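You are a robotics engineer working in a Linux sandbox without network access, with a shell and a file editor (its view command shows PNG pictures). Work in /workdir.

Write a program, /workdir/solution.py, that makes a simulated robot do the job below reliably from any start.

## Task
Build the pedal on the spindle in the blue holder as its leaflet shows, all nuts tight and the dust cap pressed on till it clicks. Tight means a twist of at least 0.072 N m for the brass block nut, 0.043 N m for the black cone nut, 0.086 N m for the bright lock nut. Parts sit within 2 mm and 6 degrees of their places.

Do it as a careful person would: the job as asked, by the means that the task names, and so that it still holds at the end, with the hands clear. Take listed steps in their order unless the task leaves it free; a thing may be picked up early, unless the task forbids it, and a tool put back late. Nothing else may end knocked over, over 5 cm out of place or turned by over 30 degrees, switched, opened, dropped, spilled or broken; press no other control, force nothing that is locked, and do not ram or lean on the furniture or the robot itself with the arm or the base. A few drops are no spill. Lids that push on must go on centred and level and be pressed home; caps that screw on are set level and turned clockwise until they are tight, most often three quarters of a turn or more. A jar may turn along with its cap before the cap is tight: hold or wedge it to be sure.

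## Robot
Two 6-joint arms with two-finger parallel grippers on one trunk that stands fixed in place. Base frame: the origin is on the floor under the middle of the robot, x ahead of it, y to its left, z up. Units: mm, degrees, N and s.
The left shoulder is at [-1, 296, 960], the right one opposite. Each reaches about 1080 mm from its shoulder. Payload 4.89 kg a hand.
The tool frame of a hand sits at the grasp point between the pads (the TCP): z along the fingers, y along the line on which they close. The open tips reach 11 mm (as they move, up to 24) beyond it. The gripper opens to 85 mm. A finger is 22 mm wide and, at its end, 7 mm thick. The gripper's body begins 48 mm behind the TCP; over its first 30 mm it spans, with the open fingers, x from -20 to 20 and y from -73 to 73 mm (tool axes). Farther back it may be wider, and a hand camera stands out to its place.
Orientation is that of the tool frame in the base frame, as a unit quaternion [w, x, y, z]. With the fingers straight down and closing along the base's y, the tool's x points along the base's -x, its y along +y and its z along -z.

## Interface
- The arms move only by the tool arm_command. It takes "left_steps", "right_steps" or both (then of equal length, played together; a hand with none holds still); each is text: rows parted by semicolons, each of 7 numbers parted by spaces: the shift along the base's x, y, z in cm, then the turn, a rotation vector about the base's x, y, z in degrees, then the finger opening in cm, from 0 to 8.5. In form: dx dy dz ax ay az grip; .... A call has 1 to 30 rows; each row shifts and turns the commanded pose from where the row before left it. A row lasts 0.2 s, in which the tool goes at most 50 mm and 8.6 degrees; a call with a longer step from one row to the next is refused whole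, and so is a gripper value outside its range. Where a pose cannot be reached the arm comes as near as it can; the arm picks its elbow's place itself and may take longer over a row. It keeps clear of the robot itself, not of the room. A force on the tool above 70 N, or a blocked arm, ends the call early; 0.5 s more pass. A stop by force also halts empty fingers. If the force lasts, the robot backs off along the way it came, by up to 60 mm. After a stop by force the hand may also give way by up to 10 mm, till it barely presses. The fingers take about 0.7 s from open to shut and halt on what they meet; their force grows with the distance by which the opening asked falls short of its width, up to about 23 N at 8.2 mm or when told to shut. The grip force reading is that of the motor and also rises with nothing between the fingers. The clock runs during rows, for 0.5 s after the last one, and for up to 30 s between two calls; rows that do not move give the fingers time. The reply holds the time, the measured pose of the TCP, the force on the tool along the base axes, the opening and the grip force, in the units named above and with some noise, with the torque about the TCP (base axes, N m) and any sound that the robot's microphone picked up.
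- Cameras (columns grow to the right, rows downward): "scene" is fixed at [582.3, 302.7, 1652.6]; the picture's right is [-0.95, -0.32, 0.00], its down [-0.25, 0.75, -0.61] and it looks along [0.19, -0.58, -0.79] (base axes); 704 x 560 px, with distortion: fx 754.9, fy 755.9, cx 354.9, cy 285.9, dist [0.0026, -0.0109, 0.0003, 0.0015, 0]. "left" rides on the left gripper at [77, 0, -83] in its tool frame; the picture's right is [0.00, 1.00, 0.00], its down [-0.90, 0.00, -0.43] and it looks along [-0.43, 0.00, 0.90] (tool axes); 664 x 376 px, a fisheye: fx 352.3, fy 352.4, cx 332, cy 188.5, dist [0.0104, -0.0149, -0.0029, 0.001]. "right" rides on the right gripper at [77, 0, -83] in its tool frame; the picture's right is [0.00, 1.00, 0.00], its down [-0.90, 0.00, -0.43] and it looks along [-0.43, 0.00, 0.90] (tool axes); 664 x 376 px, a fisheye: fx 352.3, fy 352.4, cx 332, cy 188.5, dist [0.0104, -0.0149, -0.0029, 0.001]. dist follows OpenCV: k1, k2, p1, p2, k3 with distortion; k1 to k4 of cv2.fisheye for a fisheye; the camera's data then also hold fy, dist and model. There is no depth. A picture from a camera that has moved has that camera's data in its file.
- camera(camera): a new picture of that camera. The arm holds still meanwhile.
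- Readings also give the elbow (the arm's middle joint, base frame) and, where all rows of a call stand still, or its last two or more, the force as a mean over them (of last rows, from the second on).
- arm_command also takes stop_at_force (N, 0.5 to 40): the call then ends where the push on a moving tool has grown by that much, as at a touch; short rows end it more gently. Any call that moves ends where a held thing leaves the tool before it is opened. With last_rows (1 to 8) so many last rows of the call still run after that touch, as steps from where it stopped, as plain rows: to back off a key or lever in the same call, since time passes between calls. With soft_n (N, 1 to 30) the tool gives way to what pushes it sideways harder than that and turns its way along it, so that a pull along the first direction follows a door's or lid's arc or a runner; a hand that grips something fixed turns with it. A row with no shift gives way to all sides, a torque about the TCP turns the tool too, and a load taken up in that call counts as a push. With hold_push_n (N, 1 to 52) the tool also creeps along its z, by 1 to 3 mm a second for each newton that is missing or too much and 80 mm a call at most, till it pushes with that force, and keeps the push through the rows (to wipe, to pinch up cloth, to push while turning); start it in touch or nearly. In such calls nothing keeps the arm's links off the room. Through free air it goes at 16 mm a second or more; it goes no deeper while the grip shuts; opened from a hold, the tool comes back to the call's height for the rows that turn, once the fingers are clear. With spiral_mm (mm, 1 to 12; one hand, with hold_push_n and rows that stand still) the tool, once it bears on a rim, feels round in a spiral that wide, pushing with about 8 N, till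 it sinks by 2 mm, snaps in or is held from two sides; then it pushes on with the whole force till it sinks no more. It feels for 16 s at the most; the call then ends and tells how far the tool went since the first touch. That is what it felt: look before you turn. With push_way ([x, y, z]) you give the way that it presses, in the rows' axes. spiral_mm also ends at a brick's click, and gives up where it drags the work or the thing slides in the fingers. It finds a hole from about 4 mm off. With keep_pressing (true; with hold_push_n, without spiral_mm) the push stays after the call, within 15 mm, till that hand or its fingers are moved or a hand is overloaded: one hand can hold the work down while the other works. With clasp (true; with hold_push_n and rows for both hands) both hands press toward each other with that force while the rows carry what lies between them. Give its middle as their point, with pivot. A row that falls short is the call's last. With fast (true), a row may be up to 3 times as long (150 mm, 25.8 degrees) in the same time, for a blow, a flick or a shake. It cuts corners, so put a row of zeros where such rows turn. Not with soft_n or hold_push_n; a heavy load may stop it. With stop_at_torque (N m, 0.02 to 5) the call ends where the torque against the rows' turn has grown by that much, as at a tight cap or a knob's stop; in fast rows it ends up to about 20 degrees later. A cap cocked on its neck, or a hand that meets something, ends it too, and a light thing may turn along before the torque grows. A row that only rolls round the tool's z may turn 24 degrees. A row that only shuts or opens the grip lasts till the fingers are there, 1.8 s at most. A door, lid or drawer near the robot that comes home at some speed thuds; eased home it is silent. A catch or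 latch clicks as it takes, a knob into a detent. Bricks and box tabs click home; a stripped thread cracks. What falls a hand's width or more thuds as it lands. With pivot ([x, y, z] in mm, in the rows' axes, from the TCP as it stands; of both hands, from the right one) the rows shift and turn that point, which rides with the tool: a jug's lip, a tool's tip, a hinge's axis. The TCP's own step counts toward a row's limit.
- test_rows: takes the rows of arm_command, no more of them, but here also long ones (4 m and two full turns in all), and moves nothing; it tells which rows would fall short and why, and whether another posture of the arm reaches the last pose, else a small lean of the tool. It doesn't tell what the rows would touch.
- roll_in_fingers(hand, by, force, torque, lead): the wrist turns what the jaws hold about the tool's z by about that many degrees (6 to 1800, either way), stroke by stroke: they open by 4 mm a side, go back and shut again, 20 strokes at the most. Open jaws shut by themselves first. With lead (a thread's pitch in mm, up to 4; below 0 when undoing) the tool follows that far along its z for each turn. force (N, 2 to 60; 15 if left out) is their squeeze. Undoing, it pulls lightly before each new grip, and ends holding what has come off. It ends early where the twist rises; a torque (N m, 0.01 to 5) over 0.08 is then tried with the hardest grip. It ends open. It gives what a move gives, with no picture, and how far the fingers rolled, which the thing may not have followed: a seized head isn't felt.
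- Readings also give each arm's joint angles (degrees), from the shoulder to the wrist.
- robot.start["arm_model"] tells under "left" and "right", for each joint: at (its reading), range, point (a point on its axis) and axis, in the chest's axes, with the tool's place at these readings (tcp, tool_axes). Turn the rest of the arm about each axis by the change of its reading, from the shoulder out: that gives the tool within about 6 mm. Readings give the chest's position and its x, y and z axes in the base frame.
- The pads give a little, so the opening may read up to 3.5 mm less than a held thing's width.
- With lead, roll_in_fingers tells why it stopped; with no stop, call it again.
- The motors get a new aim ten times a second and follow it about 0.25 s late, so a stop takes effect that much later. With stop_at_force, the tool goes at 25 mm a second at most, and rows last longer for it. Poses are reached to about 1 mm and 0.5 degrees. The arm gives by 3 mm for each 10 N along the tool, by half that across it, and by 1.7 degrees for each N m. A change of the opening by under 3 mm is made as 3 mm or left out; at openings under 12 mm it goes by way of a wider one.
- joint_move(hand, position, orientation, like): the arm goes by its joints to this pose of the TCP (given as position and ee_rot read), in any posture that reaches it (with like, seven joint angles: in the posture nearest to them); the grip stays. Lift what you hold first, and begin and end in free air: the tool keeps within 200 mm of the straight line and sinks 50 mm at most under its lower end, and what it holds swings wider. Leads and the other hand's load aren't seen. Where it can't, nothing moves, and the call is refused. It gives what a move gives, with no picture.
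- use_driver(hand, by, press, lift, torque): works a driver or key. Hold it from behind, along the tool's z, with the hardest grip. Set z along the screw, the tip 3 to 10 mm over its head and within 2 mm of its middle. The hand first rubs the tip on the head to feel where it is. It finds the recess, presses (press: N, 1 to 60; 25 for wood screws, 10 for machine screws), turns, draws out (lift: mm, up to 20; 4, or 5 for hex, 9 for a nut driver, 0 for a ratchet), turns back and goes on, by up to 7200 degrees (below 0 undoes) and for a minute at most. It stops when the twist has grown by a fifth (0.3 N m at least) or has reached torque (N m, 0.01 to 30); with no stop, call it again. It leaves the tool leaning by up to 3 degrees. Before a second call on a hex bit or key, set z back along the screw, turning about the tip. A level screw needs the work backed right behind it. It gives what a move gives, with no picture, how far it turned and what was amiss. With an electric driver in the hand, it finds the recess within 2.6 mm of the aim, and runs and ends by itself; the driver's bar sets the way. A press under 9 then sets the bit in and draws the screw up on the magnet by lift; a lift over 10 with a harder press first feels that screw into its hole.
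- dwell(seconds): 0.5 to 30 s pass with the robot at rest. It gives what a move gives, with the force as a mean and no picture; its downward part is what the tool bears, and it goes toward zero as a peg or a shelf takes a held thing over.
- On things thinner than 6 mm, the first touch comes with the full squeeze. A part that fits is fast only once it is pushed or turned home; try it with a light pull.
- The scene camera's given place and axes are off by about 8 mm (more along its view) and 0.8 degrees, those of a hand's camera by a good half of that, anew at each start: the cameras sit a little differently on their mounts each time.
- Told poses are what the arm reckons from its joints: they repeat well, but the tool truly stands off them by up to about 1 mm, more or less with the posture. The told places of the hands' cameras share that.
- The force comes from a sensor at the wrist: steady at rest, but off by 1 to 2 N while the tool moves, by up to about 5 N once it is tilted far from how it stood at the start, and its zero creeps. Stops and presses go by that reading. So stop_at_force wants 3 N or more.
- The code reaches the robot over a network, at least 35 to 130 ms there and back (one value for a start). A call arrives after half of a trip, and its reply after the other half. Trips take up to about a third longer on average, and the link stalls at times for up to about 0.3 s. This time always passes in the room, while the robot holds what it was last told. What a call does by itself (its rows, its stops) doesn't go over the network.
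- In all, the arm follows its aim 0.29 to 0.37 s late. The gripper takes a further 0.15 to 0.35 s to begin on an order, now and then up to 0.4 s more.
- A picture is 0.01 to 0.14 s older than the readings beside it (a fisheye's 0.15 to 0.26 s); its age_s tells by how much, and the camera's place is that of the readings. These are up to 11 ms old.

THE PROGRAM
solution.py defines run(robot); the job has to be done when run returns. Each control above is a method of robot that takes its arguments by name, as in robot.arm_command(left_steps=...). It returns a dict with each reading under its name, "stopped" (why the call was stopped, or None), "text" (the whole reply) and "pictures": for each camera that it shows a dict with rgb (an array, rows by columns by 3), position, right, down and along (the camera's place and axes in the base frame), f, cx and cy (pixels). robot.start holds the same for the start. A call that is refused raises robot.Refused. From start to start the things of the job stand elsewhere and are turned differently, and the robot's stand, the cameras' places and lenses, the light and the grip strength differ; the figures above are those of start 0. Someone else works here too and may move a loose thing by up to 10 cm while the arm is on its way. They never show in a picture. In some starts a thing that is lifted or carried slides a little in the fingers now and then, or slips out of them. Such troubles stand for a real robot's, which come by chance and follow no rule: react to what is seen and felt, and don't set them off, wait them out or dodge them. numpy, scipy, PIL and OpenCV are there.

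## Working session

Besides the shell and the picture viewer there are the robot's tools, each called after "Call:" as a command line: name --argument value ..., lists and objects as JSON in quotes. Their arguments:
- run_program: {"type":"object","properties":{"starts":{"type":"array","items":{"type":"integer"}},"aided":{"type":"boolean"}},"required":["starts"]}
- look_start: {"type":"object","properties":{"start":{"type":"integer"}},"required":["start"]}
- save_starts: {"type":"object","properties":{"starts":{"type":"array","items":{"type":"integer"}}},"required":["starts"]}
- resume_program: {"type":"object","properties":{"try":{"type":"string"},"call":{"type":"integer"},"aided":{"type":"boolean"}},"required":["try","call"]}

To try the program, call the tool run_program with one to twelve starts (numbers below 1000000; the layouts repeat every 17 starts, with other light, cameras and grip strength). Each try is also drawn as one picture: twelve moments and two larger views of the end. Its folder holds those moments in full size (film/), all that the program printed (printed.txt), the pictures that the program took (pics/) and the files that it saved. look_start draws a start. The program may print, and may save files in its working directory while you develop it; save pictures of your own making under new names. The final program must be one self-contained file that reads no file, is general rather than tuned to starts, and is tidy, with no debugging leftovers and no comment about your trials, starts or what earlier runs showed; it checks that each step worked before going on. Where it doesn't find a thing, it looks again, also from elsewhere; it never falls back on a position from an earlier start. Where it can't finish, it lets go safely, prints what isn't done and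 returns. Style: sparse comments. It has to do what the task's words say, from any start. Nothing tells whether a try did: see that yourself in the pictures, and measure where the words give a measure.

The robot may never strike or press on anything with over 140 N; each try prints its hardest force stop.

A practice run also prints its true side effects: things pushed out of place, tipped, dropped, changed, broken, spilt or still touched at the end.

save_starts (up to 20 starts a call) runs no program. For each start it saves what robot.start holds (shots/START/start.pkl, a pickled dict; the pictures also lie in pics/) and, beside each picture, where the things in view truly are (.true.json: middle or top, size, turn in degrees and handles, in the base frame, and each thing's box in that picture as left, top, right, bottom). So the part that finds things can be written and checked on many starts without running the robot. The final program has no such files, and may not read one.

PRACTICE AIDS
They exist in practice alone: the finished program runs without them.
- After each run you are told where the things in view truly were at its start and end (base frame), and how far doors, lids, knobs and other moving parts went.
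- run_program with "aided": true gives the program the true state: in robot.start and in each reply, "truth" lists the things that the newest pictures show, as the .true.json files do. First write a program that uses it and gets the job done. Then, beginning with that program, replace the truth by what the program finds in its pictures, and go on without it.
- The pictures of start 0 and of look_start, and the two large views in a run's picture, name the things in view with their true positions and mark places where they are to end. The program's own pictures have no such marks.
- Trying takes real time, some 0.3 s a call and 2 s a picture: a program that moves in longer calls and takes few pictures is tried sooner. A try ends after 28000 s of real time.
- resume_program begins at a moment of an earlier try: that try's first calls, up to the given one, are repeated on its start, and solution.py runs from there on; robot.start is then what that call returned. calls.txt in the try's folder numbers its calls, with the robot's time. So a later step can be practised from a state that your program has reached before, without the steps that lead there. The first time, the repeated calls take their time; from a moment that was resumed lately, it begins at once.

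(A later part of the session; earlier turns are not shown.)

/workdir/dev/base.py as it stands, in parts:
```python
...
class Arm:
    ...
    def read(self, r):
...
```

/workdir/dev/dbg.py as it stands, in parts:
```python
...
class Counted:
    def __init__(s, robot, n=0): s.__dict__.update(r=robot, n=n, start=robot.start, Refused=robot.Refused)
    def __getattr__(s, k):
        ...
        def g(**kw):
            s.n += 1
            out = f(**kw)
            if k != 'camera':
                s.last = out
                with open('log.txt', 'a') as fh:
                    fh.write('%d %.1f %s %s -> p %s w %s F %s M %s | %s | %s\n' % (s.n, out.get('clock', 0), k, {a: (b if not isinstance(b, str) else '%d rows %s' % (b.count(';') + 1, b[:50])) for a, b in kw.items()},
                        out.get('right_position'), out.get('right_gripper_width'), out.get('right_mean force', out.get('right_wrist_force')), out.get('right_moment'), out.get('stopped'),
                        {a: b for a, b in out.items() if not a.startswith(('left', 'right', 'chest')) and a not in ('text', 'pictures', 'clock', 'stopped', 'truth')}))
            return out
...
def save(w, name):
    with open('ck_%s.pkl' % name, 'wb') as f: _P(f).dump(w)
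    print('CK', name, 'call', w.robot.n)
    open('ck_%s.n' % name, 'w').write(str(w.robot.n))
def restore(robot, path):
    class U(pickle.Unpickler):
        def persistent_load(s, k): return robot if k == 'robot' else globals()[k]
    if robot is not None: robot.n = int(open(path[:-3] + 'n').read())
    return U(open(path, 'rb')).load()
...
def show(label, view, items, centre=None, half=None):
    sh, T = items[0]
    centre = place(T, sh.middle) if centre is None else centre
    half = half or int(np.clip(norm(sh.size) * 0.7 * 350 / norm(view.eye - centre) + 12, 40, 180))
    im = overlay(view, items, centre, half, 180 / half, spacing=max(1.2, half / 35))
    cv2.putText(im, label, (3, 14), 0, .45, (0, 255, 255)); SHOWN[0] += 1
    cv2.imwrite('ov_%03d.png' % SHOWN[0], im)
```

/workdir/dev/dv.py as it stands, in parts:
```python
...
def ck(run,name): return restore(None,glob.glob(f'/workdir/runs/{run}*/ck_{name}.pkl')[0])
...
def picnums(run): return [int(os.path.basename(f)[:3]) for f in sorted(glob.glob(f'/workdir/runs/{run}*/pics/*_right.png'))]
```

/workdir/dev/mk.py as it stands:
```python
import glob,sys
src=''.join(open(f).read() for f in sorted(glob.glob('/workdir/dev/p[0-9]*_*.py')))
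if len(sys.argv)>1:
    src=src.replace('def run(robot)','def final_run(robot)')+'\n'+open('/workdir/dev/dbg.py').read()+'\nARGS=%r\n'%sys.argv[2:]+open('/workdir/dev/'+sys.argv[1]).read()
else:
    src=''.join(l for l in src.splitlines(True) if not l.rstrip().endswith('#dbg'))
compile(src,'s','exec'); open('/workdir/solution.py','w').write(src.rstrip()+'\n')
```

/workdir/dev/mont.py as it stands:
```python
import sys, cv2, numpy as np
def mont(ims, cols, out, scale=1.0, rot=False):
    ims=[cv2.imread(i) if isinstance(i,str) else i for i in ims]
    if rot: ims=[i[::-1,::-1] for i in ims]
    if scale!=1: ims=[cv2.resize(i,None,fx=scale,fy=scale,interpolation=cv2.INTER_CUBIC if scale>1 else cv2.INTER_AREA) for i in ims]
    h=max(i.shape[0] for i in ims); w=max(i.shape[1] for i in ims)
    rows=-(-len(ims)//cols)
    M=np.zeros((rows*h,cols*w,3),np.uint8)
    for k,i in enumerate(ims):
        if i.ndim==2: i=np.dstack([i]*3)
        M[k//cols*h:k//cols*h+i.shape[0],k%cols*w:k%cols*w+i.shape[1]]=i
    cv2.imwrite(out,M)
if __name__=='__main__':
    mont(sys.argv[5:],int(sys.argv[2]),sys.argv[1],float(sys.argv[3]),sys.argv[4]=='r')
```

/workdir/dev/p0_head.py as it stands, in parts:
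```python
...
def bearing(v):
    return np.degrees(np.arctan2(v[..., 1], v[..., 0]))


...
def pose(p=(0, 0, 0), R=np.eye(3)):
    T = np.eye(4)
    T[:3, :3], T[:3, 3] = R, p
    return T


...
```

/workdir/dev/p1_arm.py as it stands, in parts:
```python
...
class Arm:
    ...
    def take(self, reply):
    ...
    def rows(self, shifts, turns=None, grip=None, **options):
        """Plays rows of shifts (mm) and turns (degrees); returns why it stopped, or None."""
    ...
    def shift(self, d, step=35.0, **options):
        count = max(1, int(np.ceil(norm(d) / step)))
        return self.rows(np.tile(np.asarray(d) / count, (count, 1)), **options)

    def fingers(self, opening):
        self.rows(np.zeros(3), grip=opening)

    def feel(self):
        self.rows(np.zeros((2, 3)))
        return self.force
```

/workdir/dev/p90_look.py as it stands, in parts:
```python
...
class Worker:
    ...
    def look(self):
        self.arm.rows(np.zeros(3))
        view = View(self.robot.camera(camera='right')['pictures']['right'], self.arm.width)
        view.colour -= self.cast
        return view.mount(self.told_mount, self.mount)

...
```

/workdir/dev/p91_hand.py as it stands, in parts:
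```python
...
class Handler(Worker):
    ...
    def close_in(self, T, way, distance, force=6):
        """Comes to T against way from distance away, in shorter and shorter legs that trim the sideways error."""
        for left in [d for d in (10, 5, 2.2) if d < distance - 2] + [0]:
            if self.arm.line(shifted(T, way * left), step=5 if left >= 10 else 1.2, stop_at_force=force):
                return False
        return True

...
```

Call:
resume_program --try "017_start0" --call 416

```text
start 0: the program ran to its end; ended at 762 s after 33 calls; force stops 0; side effects: none; picture: runs/018_start0/film.png
truly, at the start (base frame, mm): dust seal middle [774.0, -515.0, 759.0], turned -77.0 degrees; ball cage middle [760.0, -451.0, 759.0], turned -77.0 degrees; ball cage middle [867.0, -360.0, 759.0], turned -77.0 degrees; pedal cup middle [836.0, -500.0, 762.0], turned -77.0 degrees; pedal cup middle [821.0, -437.0, 758.0], turned -77.0 degrees; pedal cage frame middle [932.0, -219.0, 790.0], turned -145.0 degrees; chrome barrel middle [769.0, -149.0, 792.0], turned -94.0 degrees; tread block middle [992.0, -8.0, 781.0], turned -93.0 degrees; tread block middle [989.0, -118.0, 762.0], turned -5.0 degrees; outer end plate middle [846.0, -57.0, 759.0], turned -94.0 degrees; spindle washer middle [896.0, -486.0, 758.0], turned -77.0 degrees; brass block nut middle [724.0, -18.0, 761.0], turned -94.0 degrees; brass block nut middle [719.0, -78.0, 761.0], turned -94.0 degrees; black cone nut middle [881.0, -423.0, 761.0], turned -77.0 degrees; bright lock nut middle [957.0, -462.0, 760.0], turned -77.0 degrees; black dust cap middle [717.0, -261.0, 752.0], turned -77.0 degrees
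truly, at the end (base frame, mm): ball cage middle [867.0, -360.0, 759.0], turned -77.0 degrees; pedal cup middle [821.0, -437.0, 758.0], turned -77.0 degrees; pedal cage frame middle [826.0, -264.0, 823.0], turned 89.0 degrees; chrome barrel middle [826.0, -264.0, 820.0], turned -89.0 degrees; tread block middle [826.0, -239.0, 820.0], turned 87.0 degrees; tread block middle [826.0, -290.0, 820.0], turned -91.0 degrees; outer end plate middle [825.0, -264.0, 862.0], turned 90.0 degrees; brass block nut middle [825.0, -291.0, 870.0], turned -95.0 degrees; brass block nut middle [719.0, -78.0, 761.0], turned -94.0 degrees; black cone nut middle [881.0, -423.0, 761.0], turned -77.0 degrees; bright lock nut middle [957.0, -462.0, 760.0], turned -77.0 degrees; black dust cap middle [717.0, -261.0, 752.0], turned -77.0 degrees; bearing board middle [852.0, -430.0, 750.0], turned -77.0 degrees; block board middle [818.0, -90.0, 754.0], turned -94.0 degrees; pedal leaflet middle [1119.0, -265.0, 873.0], turned -90.0 degrees; scrap tray middle [875.0, 92.0, 761.0], turned -90.0 degrees
brass nut plan (8.3, 0, (0.0, 21, array([0., 0., 1.])), 0.3, 1.0)
  pre brass nut [-1.53 -1.4   0.  ] 0.69 pitch 0 yaw 86.0 21 [0. 0. 1.]
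  at [-0.6   0.02 -0.  ]
  width 11.2 11 [ 0.15 -0.01  0.24]
  lifted 11.2 [-0.7  0.3  0.1]
  inhand [-0.17  0.86  0.  ] turn [0. 0. 0.] 0.65 rod [ 2.07 -1.39  0.  ] -5.1 0.54
down True 129.2 133.24405814015608 [ 0.08  0.29 -4.05] [-1.13  0.24  0.64]
CK nut call 440
clock: 702.6
left_position: [429.7, 329.6, 1149.6]
left_ee_rot: [0.001, 0.0, 1.0, 0.0]
left_wrist_force: [-0.1, -0.1, 0.3]
left_mean force: [-0.09, 0.01, 0.36]
left_moment: [0.02, -0.01, -0.01]
left_gripper_width: 85.2
left_grasp_force: 0.1
left_joint angles: [-6.9, -18.5, 0.0, 104.4, 85.9, 90.0, -6.9]
left_elbow: [-73.1, 397.1, 1363.0]
right_position: [826.2, -290.3, 892.9]
right_ee_rot: [0.006, 0.738, 0.675, 0.002]
right_wrist_force: [-0.8, 0.2, -0.3]
right_mean force: [-0.51, 0.13, -0.39]
right_moment: [-0.05, -0.1, -0.01]
right_gripper_width: 18.4
right_grasp_force: 0.0
right_joint angles: [-0.2, 43.8, 0.0, 66.0, 110.5, 90.4, 94.9]
right_elbow: [354.0, -414.0, 1266.9]
chest position: [-0.1, -0.2, 960.0]
chest axes: [[1.0, 0.0, 0.0], [0.0, 1.0, 0.0], [0.0, 0.0, 1.0]]
fingers rolled: 360.0
strokes: 3 128.5 -95.10749960347142 18.4
{'stopped': None, 'clock': 732.0, 'fingers rolled': 360.0, 'strokes': 3} 127.7 -95.27038057400648 18.4
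{'stopped': None, 'clock': 761.0, 'fingers rolled': 360.0, 'strokes': 3} 126.6 -95.27231750949665 18.4
```

```bash
cd /workdir; python dev/mont.py pics/m.png 3 1.2 n runs/018_start0/ov_*.png; tail -12 runs/018_start0/log.txt | cut -c1-300
```

```text
434 676.5 arm_command {'right_steps': '1 rows -0.0284 -0.0291 -0.3352 -0.0761 0.2447 0.2616 0.20', 'stop_at_force': 3} -> p [826.7, -292.1, 903.8] w 11.2 F [-0.8, 0.5, 0.4] M [-0.11, -0.11, -0.01] | None | {}
435 678.2 arm_command {'right_steps': '5 rows -0.0097 0.0162 -0.1030 0.0114 -0.0820 -0.0448 0.20', 'stop_at_force': 3} -> p [826.7, -291.0, 898.9] w 11.2 F [-0.4, 0.4, -0.1] M [-0.08, -0.07, -0.01] | None | {}
436 679.6 arm_command {'right_steps': '3 rows -0.0161 -0.0097 -0.1017 0.0190 -0.1366 -0.0747 0.2', 'stop_at_force': 3} -> p [825.3, -291.2, 896.3] w 11.2 F [-0.5, 0.3, -0.5] M [-0.05, -0.05, -0.03] | None | {}
437 680.9 arm_command {'right_steps': '3 rows 0.0305 -0.0030 -0.0884 -0.0278 0.0276 0.0872 0.200', 'stop_at_force': 3} -> p [826.3, -291.0, 893.6] w 11.2 F [-1.2, 0.2, 0.7] M [-0.01, 0.03, -0.03] | None | {}
438 682.1 arm_command {'right_steps': '2 rows 0.0000 0.0000 0.0000 0.0000 0.0000 0.0000 0.2000; '} -> p [826.3, -291.0, 893.6] w 11.2 F [-1.13, 0.24, 0.64] M [-0.02, 0.01, -0.02] | None | {}
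439 683.0 arm_command {'right_steps': '1 rows 0.0000 0.0000 0.0000 0.0000 0.0000 0.0000 0.2000'} -> p [826.3, -291.0, 893.6] w 11.2 F [-1.13, 0.19, 0.67] M [0.0, 0.01, -0.02] | None | {}
441 702.6 roll_in_fingers {'hand': '1 rows right', 'by': 360, 'force': 15, 'torque': 0.1, 'lead': 1.0} -> p [826.2, -290.3, 892.9] w 18.4 F [-0.51, 0.13, -0.39] M [-0.05, -0.1, -0.01] | None | {'fingers rolled': 360.0, 'strokes': 3}
442 703.6 arm_command {'right_steps': '1 rows 0.0000 0.0000 0.0000 0.0000 0.0000 0.0000 1.8400'} -> p [826.2, -290.3, 892.8] w 18.4 F [-0.47, 0.15, -0.38] M [-0.05, -0.05, -0.01] | None | {}
444 732.0 roll_in_fingers {'hand': '1 rows right', 'by': 360, 'force': 15, 'torque': 0.1, 'lead': 1.0} -> p [825.2, -289.7, 892.1] w 18.4 F [-0.37, -0.13, 0.49] M [-0.06, -0.03, -0.02] | None | {'fingers rolled': 360.0, 'strokes': 3}
445 732.9 arm_command {'right_steps': '1 rows 0.0000 0.0000 0.0000 0.0000 0.0000 0.0000 1.8400'} -> p [825.2, -289.7, 892.1] w 18.4 F [-0.26, 0.19, 0.14] M [-0.08, -0.03, -0.02] | None | {}
447 761.0 roll_in_fingers {'hand': '1 rows right', 'by': 360, 'force': 15, 'torque': 0.1, 'lead': 1.0} -> p [824.3, -289.7, 891.0] w 18.4 F [-0.61, 0.1, -0.28] M [-0.06, -0.09, -0.02] | None | {'fingers rolled': 360.0, 'strokes': 3}
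448 761.9 arm_command {'right_steps': '1 rows 0.0000 0.0000 0.0000 0.0000 0.0000 0.0000 1.8400'} -> p [824.3, -289.7, 891.0] w 18.4 F [-0.64, 0.09, -0.27] M [-0.06, -0.07, -0.02] | None | {}
```

View /workdir/pics/m.png

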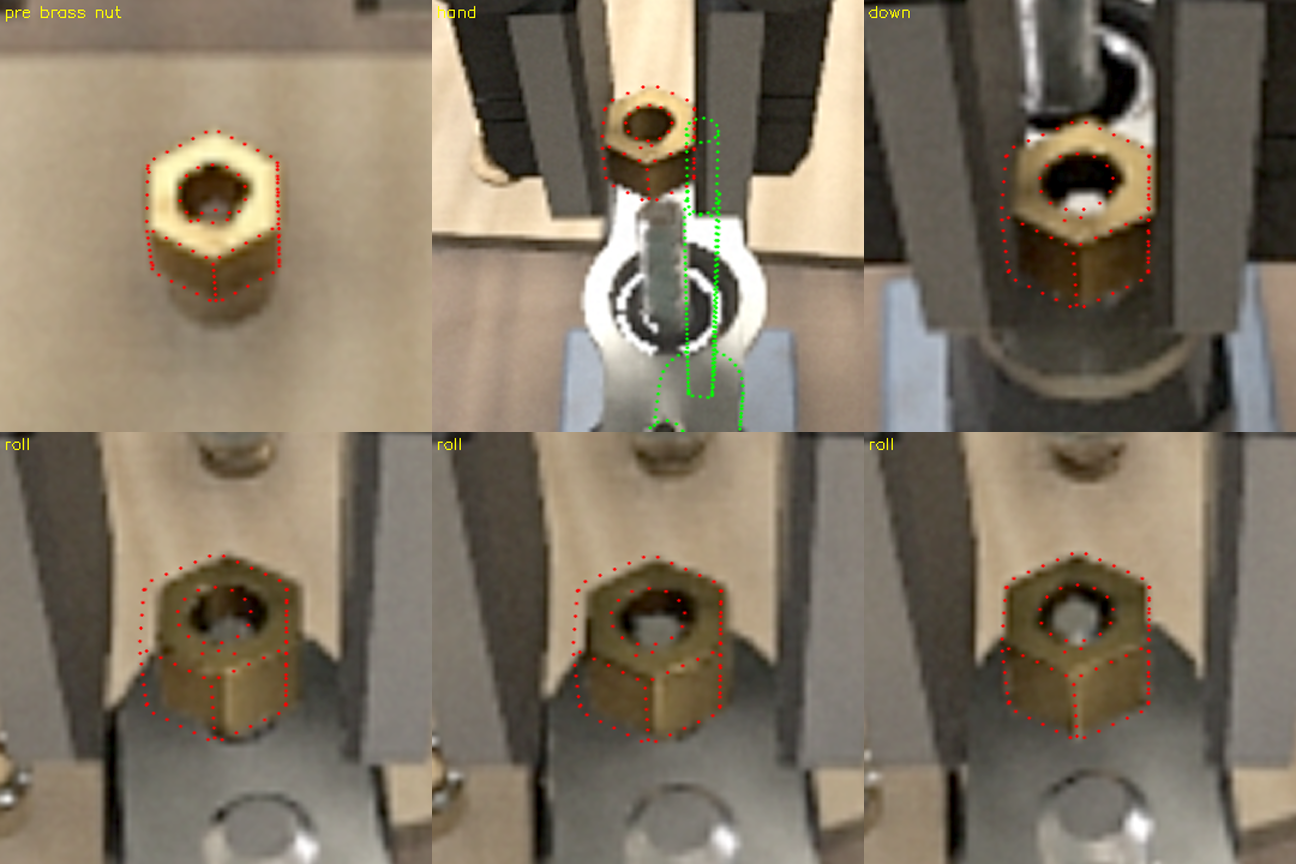

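```bash
cd /workdir/dev; cat > x4.py <<'E'
def run(robot):
    robot=Counted(robot)
    w=restore(robot,glob.glob('/workdir/runs/018*/ck_nut.pkl')[0]); w.__class__=Builder
    arm=w.arm; world=w.world; robot.n=448; arm.take(robot.start); arm.aim=arm.T; arm.grip=arm.width
    part=w.nut
    h=lambda: round((arm.T@w.hold)[2,3]-world.table,1)
    def roll(**kw):
        r=robot.roll_in_fingers(hand='right',**kw)
        arm.take(r); arm.aim=arm.T; arm.grip=arm.width
        print(robot.n,kw,[l for l in r['text'].splitlines() if not l.startswith(('left','right','chest'))], arm.p, h(), bearing(-arm.T[:3,0]).round(),arm.width)
        show('roll',w.look(),[(part.shape,arm.T@w.hold)])
        return r
    for k in range(6):
        r=roll(by=360,force=15,torque=0.1,lead=1.0)
        if r['fingers rolled']<350 or r['stopped']: break
    roll(by=120,force=15,torque=0.1,lead=1.0)
    roll(by=120,force=25,torque=0.15,lead=1.0)
E
python mk.py x4.py
```

```text
(no output)
```

Call:
resume_program --try "018_start0" --call 448

```text
start 0: the program ran to its end; ended at 816 s after 9 calls; force stops 0; side effects: pd nut is still touched; picture: runs/019_start0/film.png
truly, at the start (base frame, mm): dust seal middle [774.0, -515.0, 759.0], turned -77.0 degrees; ball cage middle [760.0, -451.0, 759.0], turned -77.0 degrees; ball cage middle [867.0, -360.0, 759.0], turned -77.0 degrees; pedal cup middle [836.0, -500.0, 762.0], turned -77.0 degrees; pedal cup middle [821.0, -437.0, 758.0], turned -77.0 degrees; pedal cage frame middle [932.0, -219.0, 790.0], turned -145.0 degrees; chrome barrel middle [769.0, -149.0, 792.0], turned -94.0 degrees; tread block middle [992.0, -8.0, 781.0], turned -93.0 degrees; tread block middle [989.0, -118.0, 762.0], turned -5.0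 degrees; outer end plate middle [846.0, -57.0, 759.0], turned -94.0 degrees; spindle washer middle [896.0, -486.0, 758.0], turned -77.0 degrees; brass block nut middle [724.0, -18.0, 761.0], turned -94.0 degrees; brass block nut middle [719.0, -78.0, 761.0], turned -94.0 degrees; black cone nut middle [881.0, -423.0, 761.0], turned -77.0 degrees; bright lock nut middle [957.0, -462.0, 760.0], turned -77.0 degrees; black dust cap middle [717.0, -261.0, 752.0], turned -77.0 degrees
truly, at the end (base frame, mm): ball cage middle [867.0, -360.0, 759.0], turned -77.0 degrees; pedal cup middle [821.0, -437.0, 758.0], turned -77.0 degrees; pedal cage frame middle [823.0, -261.0, 825.0], turned 83.0 degrees; chrome barrel middle [825.0, -264.0, 820.0], turned -97.0 degrees; tread block middle [826.0, -236.0, 820.0], turned 86.0 degrees; tread block middle [820.0, -287.0, 823.0], turned -97.0 degrees; outer end plate middle [822.0, -258.0, 864.0], turned 83.0 degrees; spindle washer middle [896.0, -486.0, 758.0], turned -77.0 degrees; brass block nut middle [819.0, -283.0, 873.0], turned -127.0 degrees; brass block nut middle [719.0, -78.0, 761.0], turned -94.0 degrees; black cone nut middle [881.0, -423.0, 761.0], turned -77.0 degrees; bright lock nut middle [957.0, -462.0, 760.0], turned -77.0 degrees; black dust cap middle [717.0, -261.0, 752.0], turned -77.0 degrees; bearing board middle [852.0, -430.0, 750.0], turned -77.0 degrees; block board middle [818.0, -90.0, 754.0], turned -94.0 degrees; pedal leaflet middle [1119.0, -265.0, 873.0], turned -90.0 degrees
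449 {'by': 360, 'force': 15, 'torque': 0.1, 'lead': 1.0} ['clock: 791.7', 'fingers rolled: 60.0', 'strokes: 1', 'stopped: the grip shut on nothing'] [ 819.4 -275.6  894.6] 130.2 31.0 20.4
452 {'by': 120, 'force': 15, 'torque': 0.1, 'lead': 1.0} ['clock: 803.2', 'fingers rolled: 0.0', 'strokes: 0', 'stopped: the jaws are shut, and hold nothing'] [ 819.9 -275.   895. ] 130.6 39.0 18.4
455 {'by': 120, 'force': 25, 'torque': 0.15, 'lead': 1.0} ['clock: 814.4', 'fingers rolled: 0.0', 'strokes: 0', 'stopped: the jaws are shut, and hold nothing'] [ 820.7 -274.2  894.9] 130.5 49.0 14.5
```

```bash
cd /workdir; python dev/mont.py pics/m.png 3 1 n runs/019_start0/ov_*.png; cat runs/019_start0/log.txt | cut -c1-400; ls runs/019_start0/film
```

```text
449 791.7 roll_in_fingers {'hand': '1 rows right', 'by': 360, 'force': 15, 'torque': 0.1, 'lead': 1.0} -> p [819.4, -275.6, 894.6] w 20.4 F [0.33, 0.24, 0.0] M [-0.06, -0.15, 0.15] | the grip shut on nothing | {'fingers rolled': 60.0, 'strokes': 1}
450 793.5 arm_command {'right_steps': '1 rows 0.0000 0.0000 0.0000 0.0000 0.0000 0.0000 2.0400'} -> p [819.3, -275.9, 894.6] w 21.6 F [0.29, -0.34, -0.12] M [-0.11, -0.1, 0.0] | None | {}
452 803.2 roll_in_fingers {'hand': '1 rows right', 'by': 120, 'force': 15, 'torque': 0.1, 'lead': 1.0} -> p [819.9, -275.0, 895.0] w 18.4 F [-0.35, 1.05, -0.13] M [-0.08, -0.02, 0.27] | the jaws are shut, and hold nothing | {'fingers rolled': 0.0, 'strokes': 0}
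453 804.9 arm_command {'right_steps': '1 rows 0.0000 0.0000 0.0000 0.0000 0.0000 0.0000 1.8400'} -> p [820.4, -275.8, 894.7] w 19.6 F [-0.39, 0.37, -0.16] M [-0.08, -0.08, -0.01] | None | {}
455 814.4 roll_in_fingers {'hand': '1 rows right', 'by': 120, 'force': 25, 'torque': 0.15, 'lead': 1.0} -> p [820.7, -274.2, 894.9] w 14.5 F [-0.15, 0.68, -0.05] M [-0.05, -0.08, 0.31] | the jaws are shut, and hold nothing | {'fingers rolled': 0.0, 'strokes': 0}
456 816.1 arm_command {'right_steps': '1 rows 0.0000 0.0000 0.0000 0.0000 0.0000 0.0000 1.4500'} -> p [821.1, -274.6, 894.9] w 16.0 F [0.17, -0.42, -0.01] M [-0.08, -0.09, 0.03] | None | {}
00_650s.png
01_650s.png
02_703s.png
03_703s.png
04_703s.png
05_761s.png
06_761s.png
07_803s.png
08_803s.png
09_803s.png
10_816s.png
11_816s.png
```

View /workdir/pics/m.png

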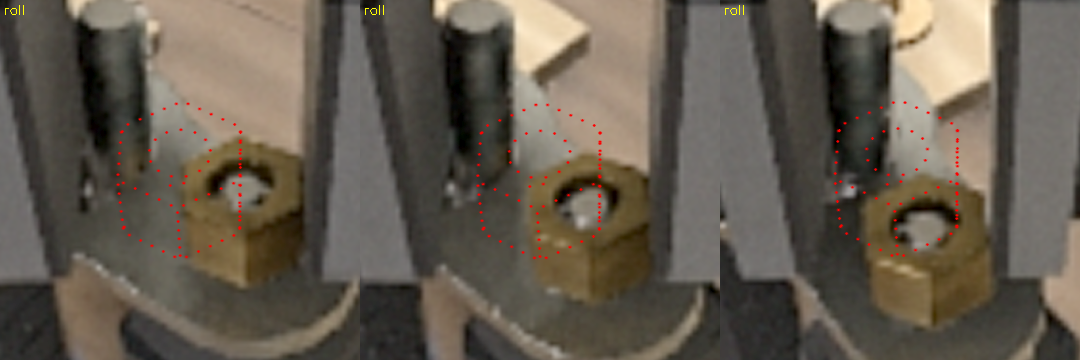

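View /workdir/runs/019_start0/film.png

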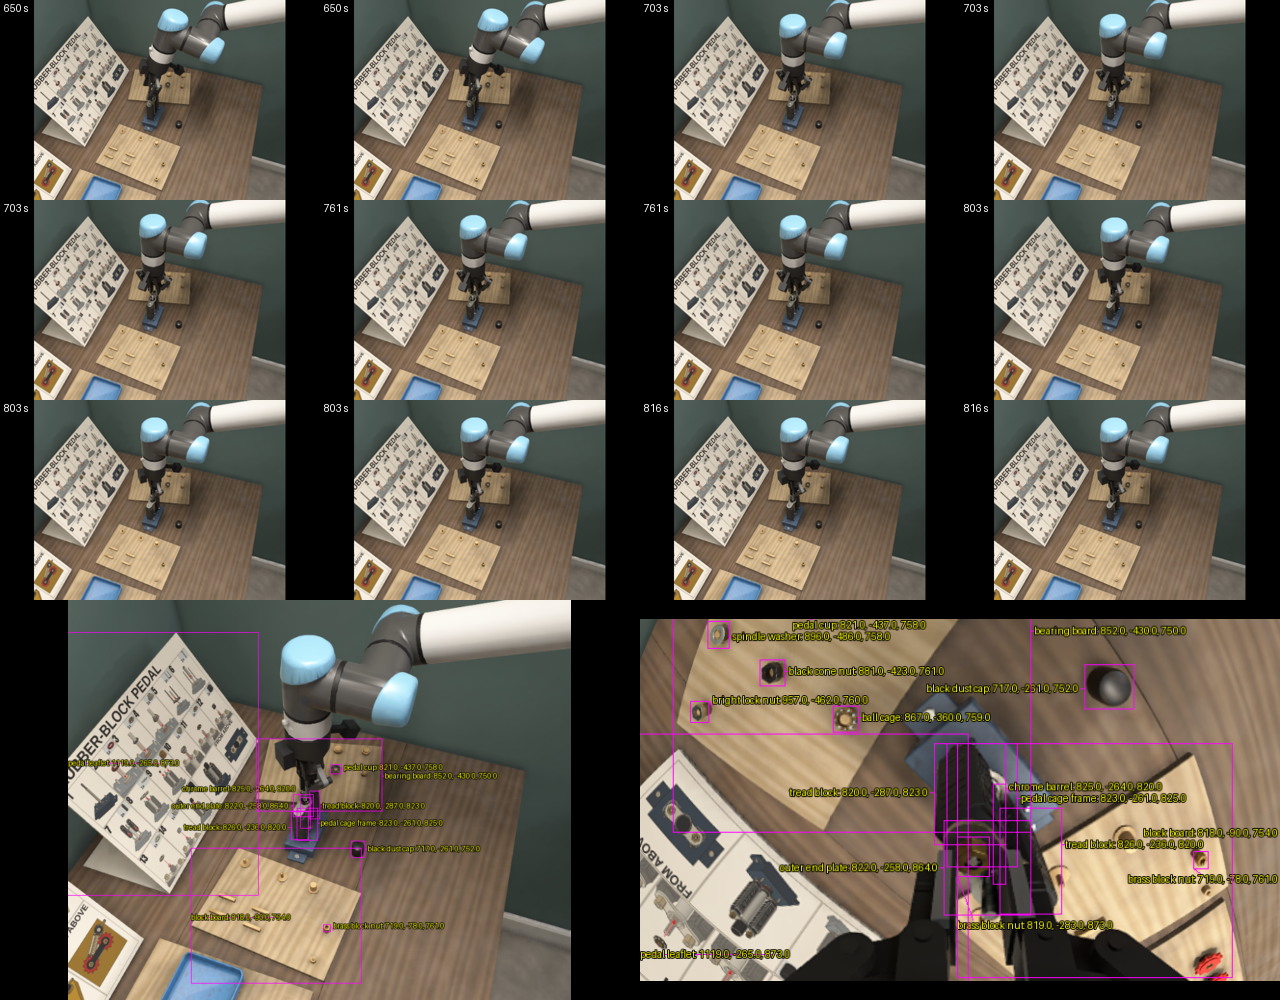

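```bash
cd /workdir/dev; cat > x4.py <<'E'
def run(robot):
    robot=Counted(robot)
    w=restore(robot,glob.glob('/workdir/runs/018*/ck_nut.pkl')[0]); w.__class__=Builder
    arm=w.arm; world=w.world
    print(arm.kin.range.tolist())
    part=w.nut
    h=lambda: round((arm.T@w.hold)[2,3]-world.table,1)
    def st(tag,s=None):
        L=robot.last
        print(robot.n,tag,str(s)[:12],'h',h(),arm.p[:2],'q6',L['right_joint angles'][-1],'w',arm.width,'F',arm.force,'Mz',arm.moment[2],[l for l in L['text'].splitlines() if not l.startswith(('left','right','chest','clock','stopped'))])
    q6=lambda: robot.last['right_joint angles'][-1]
    s=arm.shift(-4*Z,step=.5,stop_at_force=3); arm.feel(); st('down',s)
    tight=False
    for cyc in range(6):
        while q6()<290:
            n=10 if q6()<230 else 5
            s=arm.rows(np.zeros((n,3)),np.tile(-12*Z,(n,1)),hold_push_n=3,stop_at_torque=0.06); arm.aim=arm.T; st('turn',s)
            if s: tight=True; break
        if tight: break
        p=arm.p; arm.fingers(19); arm.shift(26*Z,step=9)
        n=int((q6()+345)//120)*5
        arm.rows(np.zeros((n,3)),np.tile(23.99*Z,(n,1)))
        T=pose(p,arm.aim[:3,:3]); w.close_in(T,Z,26); st('back')
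        arm.fingers(2); arm.feel(); st('grip')
    show('roll',w.look(),[(part.shape,arm.T@w.hold)])
    save(w,'snug')
    for k in range(14):
        s=arm.rows(np.zeros((2,3)),np.tile(-1.5*Z,(2,1))); M=[]
        for _ in range(3): arm.feel(); M.append(arm.moment[2])
        st('more %s'%M,s)
    show('roll',w.look(),[(part.shape,arm.T@w.hold)])
E
python mk.py x4.py
```

```text
(no output)
```

Call:
resume_program --try "018_start0" --call 440

```text
start 0: the program did not end by itself; ended at 7046 s after 6732 calls; force stops 0; side effects: pd nut is still touched; picture: runs/020_start0/film.png
truly, at the start (base frame, mm): dust seal middle [774.0, -515.0, 759.0], turned -77.0 degrees; ball cage middle [760.0, -451.0, 759.0], turned -77.0 degrees; ball cage middle [867.0, -360.0, 759.0], turned -77.0 degrees; pedal cup middle [836.0, -500.0, 762.0], turned -77.0 degrees; pedal cup middle [821.0, -437.0, 758.0], turned -77.0 degrees; pedal cage frame middle [932.0, -219.0, 790.0], turned -145.0 degrees; chrome barrel middle [769.0, -149.0, 792.0], turned -94.0 degrees; tread block middle [992.0, -8.0, 781.0], turned -93.0 degrees; tread block middle [989.0, -118.0, 762.0], turned -5.0 degrees; outer end plate middle [846.0, -57.0, 759.0], turned -94.0 degrees; spindle washer middle [896.0, -486.0, 758.0], turned -77.0 degrees; brass block nut middle [724.0, -18.0, 761.0], turned -94.0 degrees; brass block nut middle [719.0, -78.0, 761.0], turned -94.0 degrees; black cone nut middle [881.0, -423.0, 761.0], turned -77.0 degrees; bright lock nut middle [957.0, -462.0, 760.0], turned -77.0 degrees; black dust cap middle [717.0, -261.0, 752.0], turned -77.0 degrees
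truly, at the end (base frame, mm): ball cage middle [867.0, -360.0, 759.0], turned -77.0 degrees; pedal cup middle [825.0, -265.0, 779.0], turned -67.0 degrees; pedal cup middle [821.0, -437.0, 758.0], turned -77.0 degrees; pedal cage frame middle [826.0, -266.0, 823.0], turned 91.0 degrees; chrome barrel middle [826.0, -265.0, 820.0], turned -87.0 degrees; tread block middle [825.0, -240.0, 820.0], turned 91.0 degrees; tread block middle [826.0, -292.0, 820.0], turned -89.0 degrees; outer end plate middle [825.0, -267.0, 862.0], turned 91.0 degrees; spindle washer middle [896.0, -486.0, 758.0], turned -77.0 degrees; brass block nut middle [826.0, -292.0, 873.0], turned 4.0 degrees; brass block nut middle [719.0, -78.0, 761.0], turned -94.0 degrees; black cone nut middle [881.0, -423.0, 761.0], turned -77.0 degrees; bright lock nut middle [957.0, -462.0, 760.0], turned -77.0 degrees; black dust cap middle [717.0, -261.0, 752.0], turned -77.0 degrees; bearing board middle [852.0, -430.0, 750.0], turned -77.0 degrees; block board middle [818.0, -90.0, 754.0], turned -94.0 degrees
0.11 []
7143 turn None h 127.5 [ 826.1 -292.3] q6 175.4 w 10.9 F [-1.3  0.9  1.2] Mz -0.11 []
7144 turn None h 127.5 [ 826.1 -292.3] q6 175.4 w 10.9 F [-1.3  1.1  1.2] Mz -0.1 []
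7145 turn None h 127.5 [ 826.1 -292.3] q6 175.4 w 10.9 F [-1.5  1.   1.3] Mz -0.11 []
7146 turn None h 127.5 [ 826.1 -292.3] q6 175.4 w 10.9 F [-1.3  0.9  1.2] Mz -0.11 []
7147 turn None h 127.5 [ 826.1 -292.3] q6 175.4 w 10.9 F [-1.3  1.1  1. ] Mz -0.12 []
7148 turn None h 127.5 [ 826.1 -292.3] q6 175.4 w 10.9 F [-1.2  0.9  1.3] Mz -0.11 []
7149 turn None h 127.5 [ 826.1 -292.3] q6 175.4 w 10.9 F [-1.2  1.   1.3] Mz -0.11 []
7150 turn None h 127.5 [ 826.1 -292.3] q6 175.4 w 10.9 F [-1.3  1.2  1.2] Mz -0.11 []
7151 turn None h 127.5 [ 826.1 -292.3] q6 175.4 w 10.9 F [-1.4  1.   1.2] Mz -0.11 []
7152 turn None h 127.5 [ 826.1 -292.3] q6 175.4 w 10.9 F [-1.2  1.1  1.1] Mz -0.11 []
7153 turn None h 127.5 [ 826.1 -292.3] q6 175.4 w 10.9 F [-1.2  0.8  1.4] Mz -0.11 []
7154 turn None h 127.5 [ 826.1 -292.3] q6 175.4 w 10.9 F [-1.5  0.9  1.1] Mz -0.11 []
7155 turn None h 127.5 [ 826.1 -292.3] q6 175.4 w 10.9 F [-1.2  1.   1.3] Mz -0.11 []
7156 turn None h 127.5 [ 826.1 -292.3] q6 175.4 w 10.9 F [-1.4  0.9  1. ] Mz -0.11 []
7157 turn None h 127.5 [ 826.1 -292.3] q6 175.4 w 10.9 F [-1.5  1.   1.2] Mz -0.11 []
7158 turn None h 127.5 [ 826.1 -292.3] q6 175.4 w 10.9 F [-1.1  0.9  1.2] Mz -0.11 []
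7159 turn None h 127.5 [ 826.1 -292.3] q6 175.4 w 10.9 F [-1.4  1.2  1.2] Mz -0.11 []
7160 turn None h 127.5 [ 826.1 -292.3] q6 175.4 w 10.9 F [-1.3  1.   1.3] Mz -0.1 []
7161 turn None h 127.5 [ 826.1 -292.3] q6 175.4 w 10.9 F [-1.5  1.   1.1] Mz -0.11 []
7162 turn None h 127.5 [ 826.1 -292.3] q6 175.4 w 10.9 F [-1.4  1.1  1.2] Mz -0.12 []
7163 turn None h 127.5 [ 826.1 -292.3] q6 175.4 w 10.9 F [-1.4  0.9  1. ] Mz -0.12 []
7164 turn None h 127.5 [ 826.1 -292.3] q6 175.4 w 10.9 F [-1.4  1.   1. ] Mz -0.12 []
7165 turn None h 127.5 [ 826.1 -292.3] q6 175.4 w 10.9 F [-1.3  1.   1.3] Mz -0.11 []
7166 turn None h 127.5 [ 826.1 -292.3] q6 175.4 w 10.9 F [-1.3  1.2  0.9] Mz -0.11 []
7167 turn None h 127.5 [ 826.1 -292.3] q6 175.4 w 10.9 F [-1.3  0.9  1. ] Mz -0.11 []
7168 turn None h 127.5 [ 826.1 -292.3] q6 175.4 w 10.9 F [-1.6  1.2  1. ] Mz -0.11 []
7169 turn None h 127.5 [ 826.1 -292.3] q6 175.4 w 10.9 F [-1.4  1.1  1.4] Mz -0.11 []
7170 turn None h 127.5 [ 826.1 -292.3] q6 175.4 w 10.9 F [-1.3  1.1  1.1] Mz -0.11 []
7171 turn None h 127.5 [ 826.1 -292.3] q6 175.4 w 10.9 F [-1.3  1.1  1.2] Mz -0.11 []
```

```bash
cd /workdir; head -8 runs/020_start0/printed.txt | cut -c1-300; head -6 runs/020_start0/log.txt | cut -c1-600; rm -f runs/020_start0/log.txt
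```

```text
[[-170.0, 170.0], [-95.0, 112.0], [2.0, 164.0], [-66.0, 273.0], [-170.0, 170.0], [-175.0, 175.0]]
442 down stopped in r h 129.2 [ 826.  -290.8] q6 -85.4 w 11.2 F [-0.6   0.2   0.16] Mz -0.02 []
443 turn None h 128.8 [ 826.3 -291.1] q6 34.8 w 10.9 F [-0.5 -0.4  2.9] Mz -0.01 []
444 turn None h 128.3 [ 826.1 -291.1] q6 154.5 w 10.9 F [-0.7  0.   2. ] Mz -0.02 []
445 turn None h 128.3 [ 825.8 -292.2] q6 175.4 w 10.9 F [-0.8  0.3  2.8] Mz -0.01 []
446 turn None h 128.3 [ 825.8 -292.3] q6 175.4 w 10.9 F [-0.5  0.4  2.7] Mz -0.02 []
447 turn None h 128.3 [ 825.8 -292.3] q6 175.4 w 10.9 F [-0.7  0.3  2.6] Mz -0.02 []
448 turn None h 128.3 [ 825.8 -292.3] q6 175.4 w 10.9 F [-0.6  0.5  2.7] Mz -0.01 []
441 684.6 arm_command {'right_steps': '8 rows -0.0000 -0.0000 -0.0500 0.0000 0.0000 0.0000 0.200', 'stop_at_force': 3} -> p [826.0, -290.9, 893.6] w 11.2 F [-0.4, 0.2, 0.4] M [-0.02, -0.02, -0.03] | stopped in row 4 (right hand): the force on the tool changed by as much as was asked; the commanded pose now lies on the row's line, as far along as the tool got | {'stopped in row 4 (right hand)': "the force on the tool changed by as much as was asked; the commanded pose now lies on the row's line, as far along as the tool got"}
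442 685.7 arm_command {'right_steps': '2 rows 0.0000 0.0000 0.0000 0.0000 0.0000 0.0000 0.2000; '} -> p [826.0, -290.8, 893.6] w 11.2 F [-0.6, 0.2, 0.16] M [-0.02, -0.01, -0.02] | None | {}
443 689.3 arm_command {'right_steps': '10 rows 0.0000 0.0000 0.0000 -0.0000 -0.0000 -12.0000 0.20', 'hold_push_n': 3, 'stop_at_torque': 0.06} -> p [826.3, -291.1, 893.2] w 10.9 F [-0.5, -0.4, 2.9] M [-0.02, -0.03, -0.01] | None | {}
444 692.4 arm_command {'right_steps': '10 rows 0.0000 0.0000 0.0000 -0.0000 -0.0000 -12.0000 0.20', 'hold_push_n': 3, 'stop_at_torque': 0.06} -> p [826.1, -291.1, 892.7] w 10.9 F [-0.7, 0.0, 2.0] M [-0.08, -0.04, -0.02] | None | {}
445 693.6 arm_command {'right_steps': '10 rows 0.0000 0.0000 0.0000 -0.0000 -0.0000 -12.0000 0.20', 'hold_push_n': 3, 'stop_at_torque': 0.06} -> p [825.8, -292.2, 892.7] w 10.9 F [-0.8, 0.3, 2.8] M [0.01, -0.04, -0.01] | None | {}
446 694.5 arm_command {'right_steps': '10 rows 0.0000 0.0000 0.0000 -0.0000 -0.0000 -12.0000 0.20', 'hold_push_n': 3, 'stop_at_torque': 0.06} -> p [825.8, -292.3, 892.7] w 10.9 F [-0.5, 0.4, 2.7] M [0.0, -0.02, -0.02] | None | {}
```

```bash
cd /workdir/runs; for r in 010_start0 010_start7 011_start8 011_start16 012_start0 013_start0 015_start0 016_start0 017_start0 018_start0 019_start0 020_start0; do echo $r $(stat -c '%y' $r/solution.py | cut -c9-19) first: $(ls -tr --time-style=+%d.%T -l $r/* 2>/dev/null | awk 'NF>6{print $6}' | sort | head -1) last: $(stat -c '%y' $r/film.png | cut -c9-19) $(tail -1 $r/calls.txt); done; ls -l --time-style=+%T 017_start0 | head -50 | awk '{print $6,$7}' | tr '\n' ';'; ls -l --time-style=+%T /tmp/bash_jobs.*/ -tr | tail -22 | awk '{print $6}' | tr '\n' ' '
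```

```text
010_start0 01 20:44:33 first: 01.00:00:00 last: 01 00:00:00 76 87.4 s camera
010_start7 01 20:44:35 first: 01.00:00:00 last: 01 00:00:00 76 83.1 s camera
011_start8 01 20:46:18 first: 01.00:00:00 last: 01 00:00:00 76 88.6 s camera
011_start16 01 20:46:34 first: 01.00:00:00 last: 01 00:00:00 76 90.9 s camera
012_start0 01 21:13:59 first: 01.00:00:00 last: 01 00:00:00 73 83.8 s camera
013_start0 01 21:23:58 first: 01.00:00:00 last: 01 00:00:00 163 251.0 s camera
015_start0 01 21:36:41 first: 01.00:00:00 last: 01 00:00:00 242 368.1 s camera
016_start0 01 21:44:08 first: 01.00:00:00 last: 01 00:00:00 443 685.1 s camera
017_start0 01 21:56:08 first: 01.00:00:00 last: 01 00:00:00 416 650.4 s camera
018_start0 01 22:01:29 first: 01.00:00:00 last: 01 00:00:00 449 762.0 s camera
019_start0 01 22:09:21 first: 01.00:00:00 last: 01 00:00:00 457 816.2 s camera
020_start0 01 22:30:15 first: 01.00:00:00 last: 01 00:00:00 7172 7045.5 s arm_command
 ;00:00:00 calls.txt;21:57:51 ck_block1.n;21:57:51 ck_block1.pkl;21:59:30 ck_block2.n;21:59:30 ck_block2.pkl;22:00:38 ck_plate.n;22:00:38 ck_plate.pkl;22:00:51 film;00:00:00 film.png;22:00:38 log.txt;21:56:14 ov_001.png;21:56:14 ov_002.png;21:56:21 ov_003.png;21:56:42 ov_004.png;21:56:53 ov_005.png;21:56:53 ov_006.png;21:56:58 ov_007.png;21:57:10 ov_008.png;21:57:40 ov_009.png;21:57:51 ov_010.png;21:57:51 ov_011.png;21:57:58 ov_012.png;21:57:58 ov_013.png;21:58:03 ov_014.png;21:58:22 ov_015.png;21:58:35 ov_016.png;21:58:35 ov_017.png;21:58:38 ov_018.png;21:58:49 ov_019.png;21:59:22 ov_020.png;21:59:30 ov_021.png;21:59:30 ov_022.png;21:59:36 ov_023.png;21:59:59 ov_024.png;22:00:29 ov_025.png;22:00:38 ov_026.png;22:00:38 ov_027.png;22:00:38 pics;22:00:38 printed.txt;21:56:08 solution.py; 06:20:38 
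```

```bash
cd /workdir/dev; python - <<'E'
s=open('dbg.py').read()
s=s.replace("def __init__(s, robot, n=0): s.__dict__.update(r=robot, n=n,","def __init__(s, robot, n=0, limit=300): s.__dict__.update(r=robot, n=n, left=limit, t0=time.time(),")
s=s.replace("            s.n += 1\n","            s.n += 1; s.left -= 1\n            if s.left < 0 or time.time() - s.t0 > 7200: raise SystemExit('call or time limit')\n")
open('dbg.py','w').write(s)
E
cat > x4.py <<'E'
def run(robot):
    robot=Counted(robot,limit=220)
    w=restore(robot,glob.glob('/workdir/runs/018*/ck_nut.pkl')[0]); w.__class__=Builder
    arm=w.arm; world=w.world
    part=w.nut
    h=lambda: round((arm.T@w.hold)[2,3]-world.table,1)
    def st(tag,s=None):
        L=robot.last
        print(robot.n,L['clock'],tag,str(s)[:17],'h',h(),arm.p[:2],'q6',L['right_joint angles'][-1],'w',arm.width,'F',arm.force,'Mz',arm.moment[2],[l for l in L['text'].splitlines() if not l.startswith(('left','right','chest','clock','stopped'))])
    q6=lambda: robot.last['right_joint angles'][-1]
    s=arm.shift(-4*Z,step=.5,stop_at_force=3); arm.feel(); st('down',s)
    tight=False; centre=arm.p
    for cyc in range(11):
        n=int(round((155-q6())/12))
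        s=arm.rows(np.zeros((n,3)),np.tile(-12*Z,(n,1)),hold_push_n=3,stop_at_torque=0.06); arm.aim=arm.T; st('turn',s)
        if s: break
        centre[2]=arm.p[2]; arm.fingers(19); arm.shift(26*Z,step=9)
        arm.rows(np.zeros((13,3)),np.tile(300/13*Z,(13,1)))
        ok=w.close_in(pose(centre,arm.aim[:3,:3]),Z,26)
        show('roll',w.look(),[(part.shape,arm.T@w.hold)])
        arm.fingers(2); st('grip',ok)
    save(w,'snug')
    for k in range(14):
        s=arm.rows(np.zeros((2,3)),np.tile(-1.5*Z,(2,1))); M=[]
        for _ in range(3): arm.feel(); M.append(arm.moment[2])
        st('more %s'%M,s)
    show('roll',w.look(),[(part.shape,arm.T@w.hold)])
E
python mk.py x4.py
```

```text
(no output)
```

Call:
resume_program --try "018_start0" --call 440

```text
start 0: the program ran to its end; ended at 905 s after 138 calls; force stops 0; side effects: pd nut is still touched; pd plate is still touched; picture: runs/021_start0/film.png
truly, at the start (base frame, mm): dust seal middle [774.0, -515.0, 759.0], turned -77.0 degrees; ball cage middle [760.0, -451.0, 759.0], turned -77.0 degrees; ball cage middle [867.0, -360.0, 759.0], turned -77.0 degrees; pedal cup middle [836.0, -500.0, 762.0], turned -77.0 degrees; pedal cup middle [821.0, -437.0, 758.0], turned -77.0 degrees; pedal cage frame middle [932.0, -219.0, 790.0], turned -145.0 degrees; chrome barrel middle [769.0, -149.0, 792.0], turned -94.0 degrees; tread block middle [992.0, -8.0, 781.0], turned -93.0 degrees; tread block middle [989.0, -118.0, 762.0], turned -5.0 degrees; outer end plate middle [846.0, -57.0, 759.0], turned -94.0 degrees; spindle washer middle [896.0, -486.0, 758.0], turned -77.0 degrees; brass block nut middle [724.0, -18.0, 761.0], turned -94.0 degrees; brass block nut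 middle [719.0, -78.0, 761.0], turned -94.0 degrees; black cone nut middle [881.0, -423.0, 761.0], turned -77.0 degrees; bright lock nut middle [957.0, -462.0, 760.0], turned -77.0 degrees; black dust cap middle [717.0, -261.0, 752.0], turned -77.0 degrees
truly, at the end (base frame, mm): dust seal middle [825.0, -265.0, 772.0], turned -71.0 degrees; ball cage middle [867.0, -360.0, 759.0], turned -77.0 degrees; pedal cup middle [825.0, -265.0, 779.0], turned -72.0 degrees; pedal cup middle [821.0, -437.0, 758.0], turned -77.0 degrees; pedal cage frame middle [826.0, -265.0, 824.0], turned 87.0 degrees; chrome barrel middle [826.0, -265.0, 820.0], turned -87.0 degrees; tread block middle [828.0, -239.0, 820.0], turned 86.0 degrees; tread block middle [825.0, -291.0, 820.0], turned -92.0 degrees; outer end plate middle [828.0, -265.0, 862.0], turned 87.0 degrees; spindle washer middle [896.0, -486.0, 758.0], turned -77.0 degrees; brass block nut middle [825.0, -291.0, 867.0], turned 119.0 degrees; brass block nut middle [719.0, -78.0, 761.0], turned -94.0 degrees; black cone nut middle [881.0, -423.0, 761.0], turned -77.0 degrees; bright lock nut middle [957.0, -462.0, 760.0], turned -77.0 degrees; black dust cap middle [717.0, -261.0, 752.0], turned -77.0 degrees; bearing board middle [852.0, -430.0, 750.0], turned -77.0 degrees
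26.6 [ 825.6 -291. ] q6 -144.3 w 11.2 F [-0.46  0.2  -0.07] Mz -0.03 []
476 752.7 turn None h 125.5 [ 825.8 -291.6] q6 155.9 w 10.9 F [-0.7  0.1  2.9] Mz -0.03 []
486 767.3 grip True h 125.7 [ 826.3 -291.1] q6 -144.5 w 11.2 F [-0.51  0.24  0.01] Mz -0.02 []
487 775.4 turn None h 124.8 [ 826.1 -290.7] q6 156.0 w 10.9 F [-0.7 -1.2  2.3] Mz -0.02 []
497 789.7 grip True h 124.8 [ 825.6 -289.9] q6 -144.1 w 10.9 F [-0.38 -0.05  0.34] Mz -0.01 []
498 795.5 turn None h 123.6 [ 825.7 -290.8] q6 156.2 w 10.9 F [-0.4 -0.1  3.1] Mz 0.0 []
508 810.2 grip True h 124.1 [ 825.6 -291. ] q6 -144.0 w 10.9 F [-0.34 -0.03 -0.2 ] Mz -0.02 []
509 818.0 turn None h 123.1 [ 825.7 -291.3] q6 156.2 w 10.9 F [-0.1  0.9  3.6] Mz -0.02 []
519 832.4 grip True h 124.0 [ 826.3 -290.7] q6 -143.8 w 10.9 F [-0.81 -0.21  2.02] Mz -0.03 []
520 839.6 turn stopped in row 23 h 123.5 [ 826.1 -290.9] q6 116.3 w 11.2 F [-0.5 -0.6  1.3] Mz -0.05 []
CK snug call 520
524 844.1 more [0.0, -0.01, 0.01] None h 123.8 [ 826.  -290.7] q6 119.0 w 11.2 F [-0.97 -0.66  0.45] Mz 0.01 []
528 848.7 more [0.12, 0.11, 0.11] None h 123.4 [ 825.8 -290.8] q6 121.9 w 11.2 F [-0.57  0.03 -0.27] Mz 0.11 []
532 853.2 more [0.11, 0.1, 0.1] None h 123.3 [ 825.8 -290.8] q6 124.9 w 11.6 F [-0.56 -0.09 -0.42] Mz 0.1 []
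536 857.9 more [0.11, 0.11, 0.1] None h 123.3 [ 826.2 -290.9] q6 127.8 w 11.6 F [-0.97 -0.33 -0.11] Mz 0.1 []
540 862.5 more [0.09, 0.09, 0.08] None h 123.3 [ 826.1 -291.1] q6 130.8 w 12.1 F [-0.87 -0.4  -0.15] Mz 0.08 []
544 867.1 more [0.11, 0.09, 0.08] None h 123.4 [ 826.4 -290.8] q6 133.9 w 12.1 F [-0.91 -0.52  0.4 ] Mz 0.08 []
548 871.6 more [0.09, 0.07, 0.07] None h 123.3 [ 826.3 -290.8] q6 136.9 w 12.4 F [-0.74  0.08 -0.02] Mz 0.07 []
552 876.2 more [0.08, 0.08, 0.07] None h 123.2 [ 826.2 -290.9] q6 140.0 w 12.4 F [-0.66 -0.11 -0.2 ] Mz 0.07 []
556 880.8 more [0.07, 0.06, 0.06] None h 123.1 [ 826.1 -291. ] q6 143.0 w 12.4 F [-0.54 -0.25  0.15] Mz 0.06 []
560 885.3 more [0.07, 0.05, 0.05] None h 123.1 [ 826.1 -291. ] q6 145.8 w 12.4 F [-0.42  0.09  0.16] Mz 0.05 []
564 889.9 more [0.07, 0.05, 0.05] None h 123.1 [ 826.1 -291. ] q6 148.7 w 12.8 F [-0.53  0.33 -0.12] Mz 0.05 []
568 894.4 more [0.04, 0.03, 0.03] None h 123.1 [ 826. -291.] q6 152.2 w 12.8 F [-0.21  0.29 -0.21] Mz 0.03 []
572 899.0 more [0.02, 0.01, 0.01] None h 123.1 [ 826.  -291.1] q6 154.9 w 12.8 F [-0.15  0.17 -0.2 ] Mz 0.01 []
576 903.5 more [-0.01, -0.01, -0.02] None h 123.1 [ 825.9 -291.1] q6 158.0 w 12.4 F [-0.33  0.49 -0.18] Mz -0.02 []
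```

```bash
cd /workdir; ls pics | head -60 | tr '\n' ' '; cd dev; python - <<'E'
from dv import *
w=ck('017','plate')
n=picnums('017'); print(n)
ims=[cv2.imread(f'/workdir/runs/017_start0/pics/{k:03d}_right.png')[::-1,::-1] for k in (n[5],n[10],n[-1],n[-2])]
mont(ims,2,'/workdir/pics/m.png',1.3)
E
```

```text
m.png m2.png scenes0.png scenes1.png scenes2.png [280, 284, 287, 293, 306, 315, 318, 323, 334, 345, 351, 355, 359, 362, 366, 379, 389, 392, 396, 407, 418, 424, 427, 432, 444, 455, 461, 464]
```

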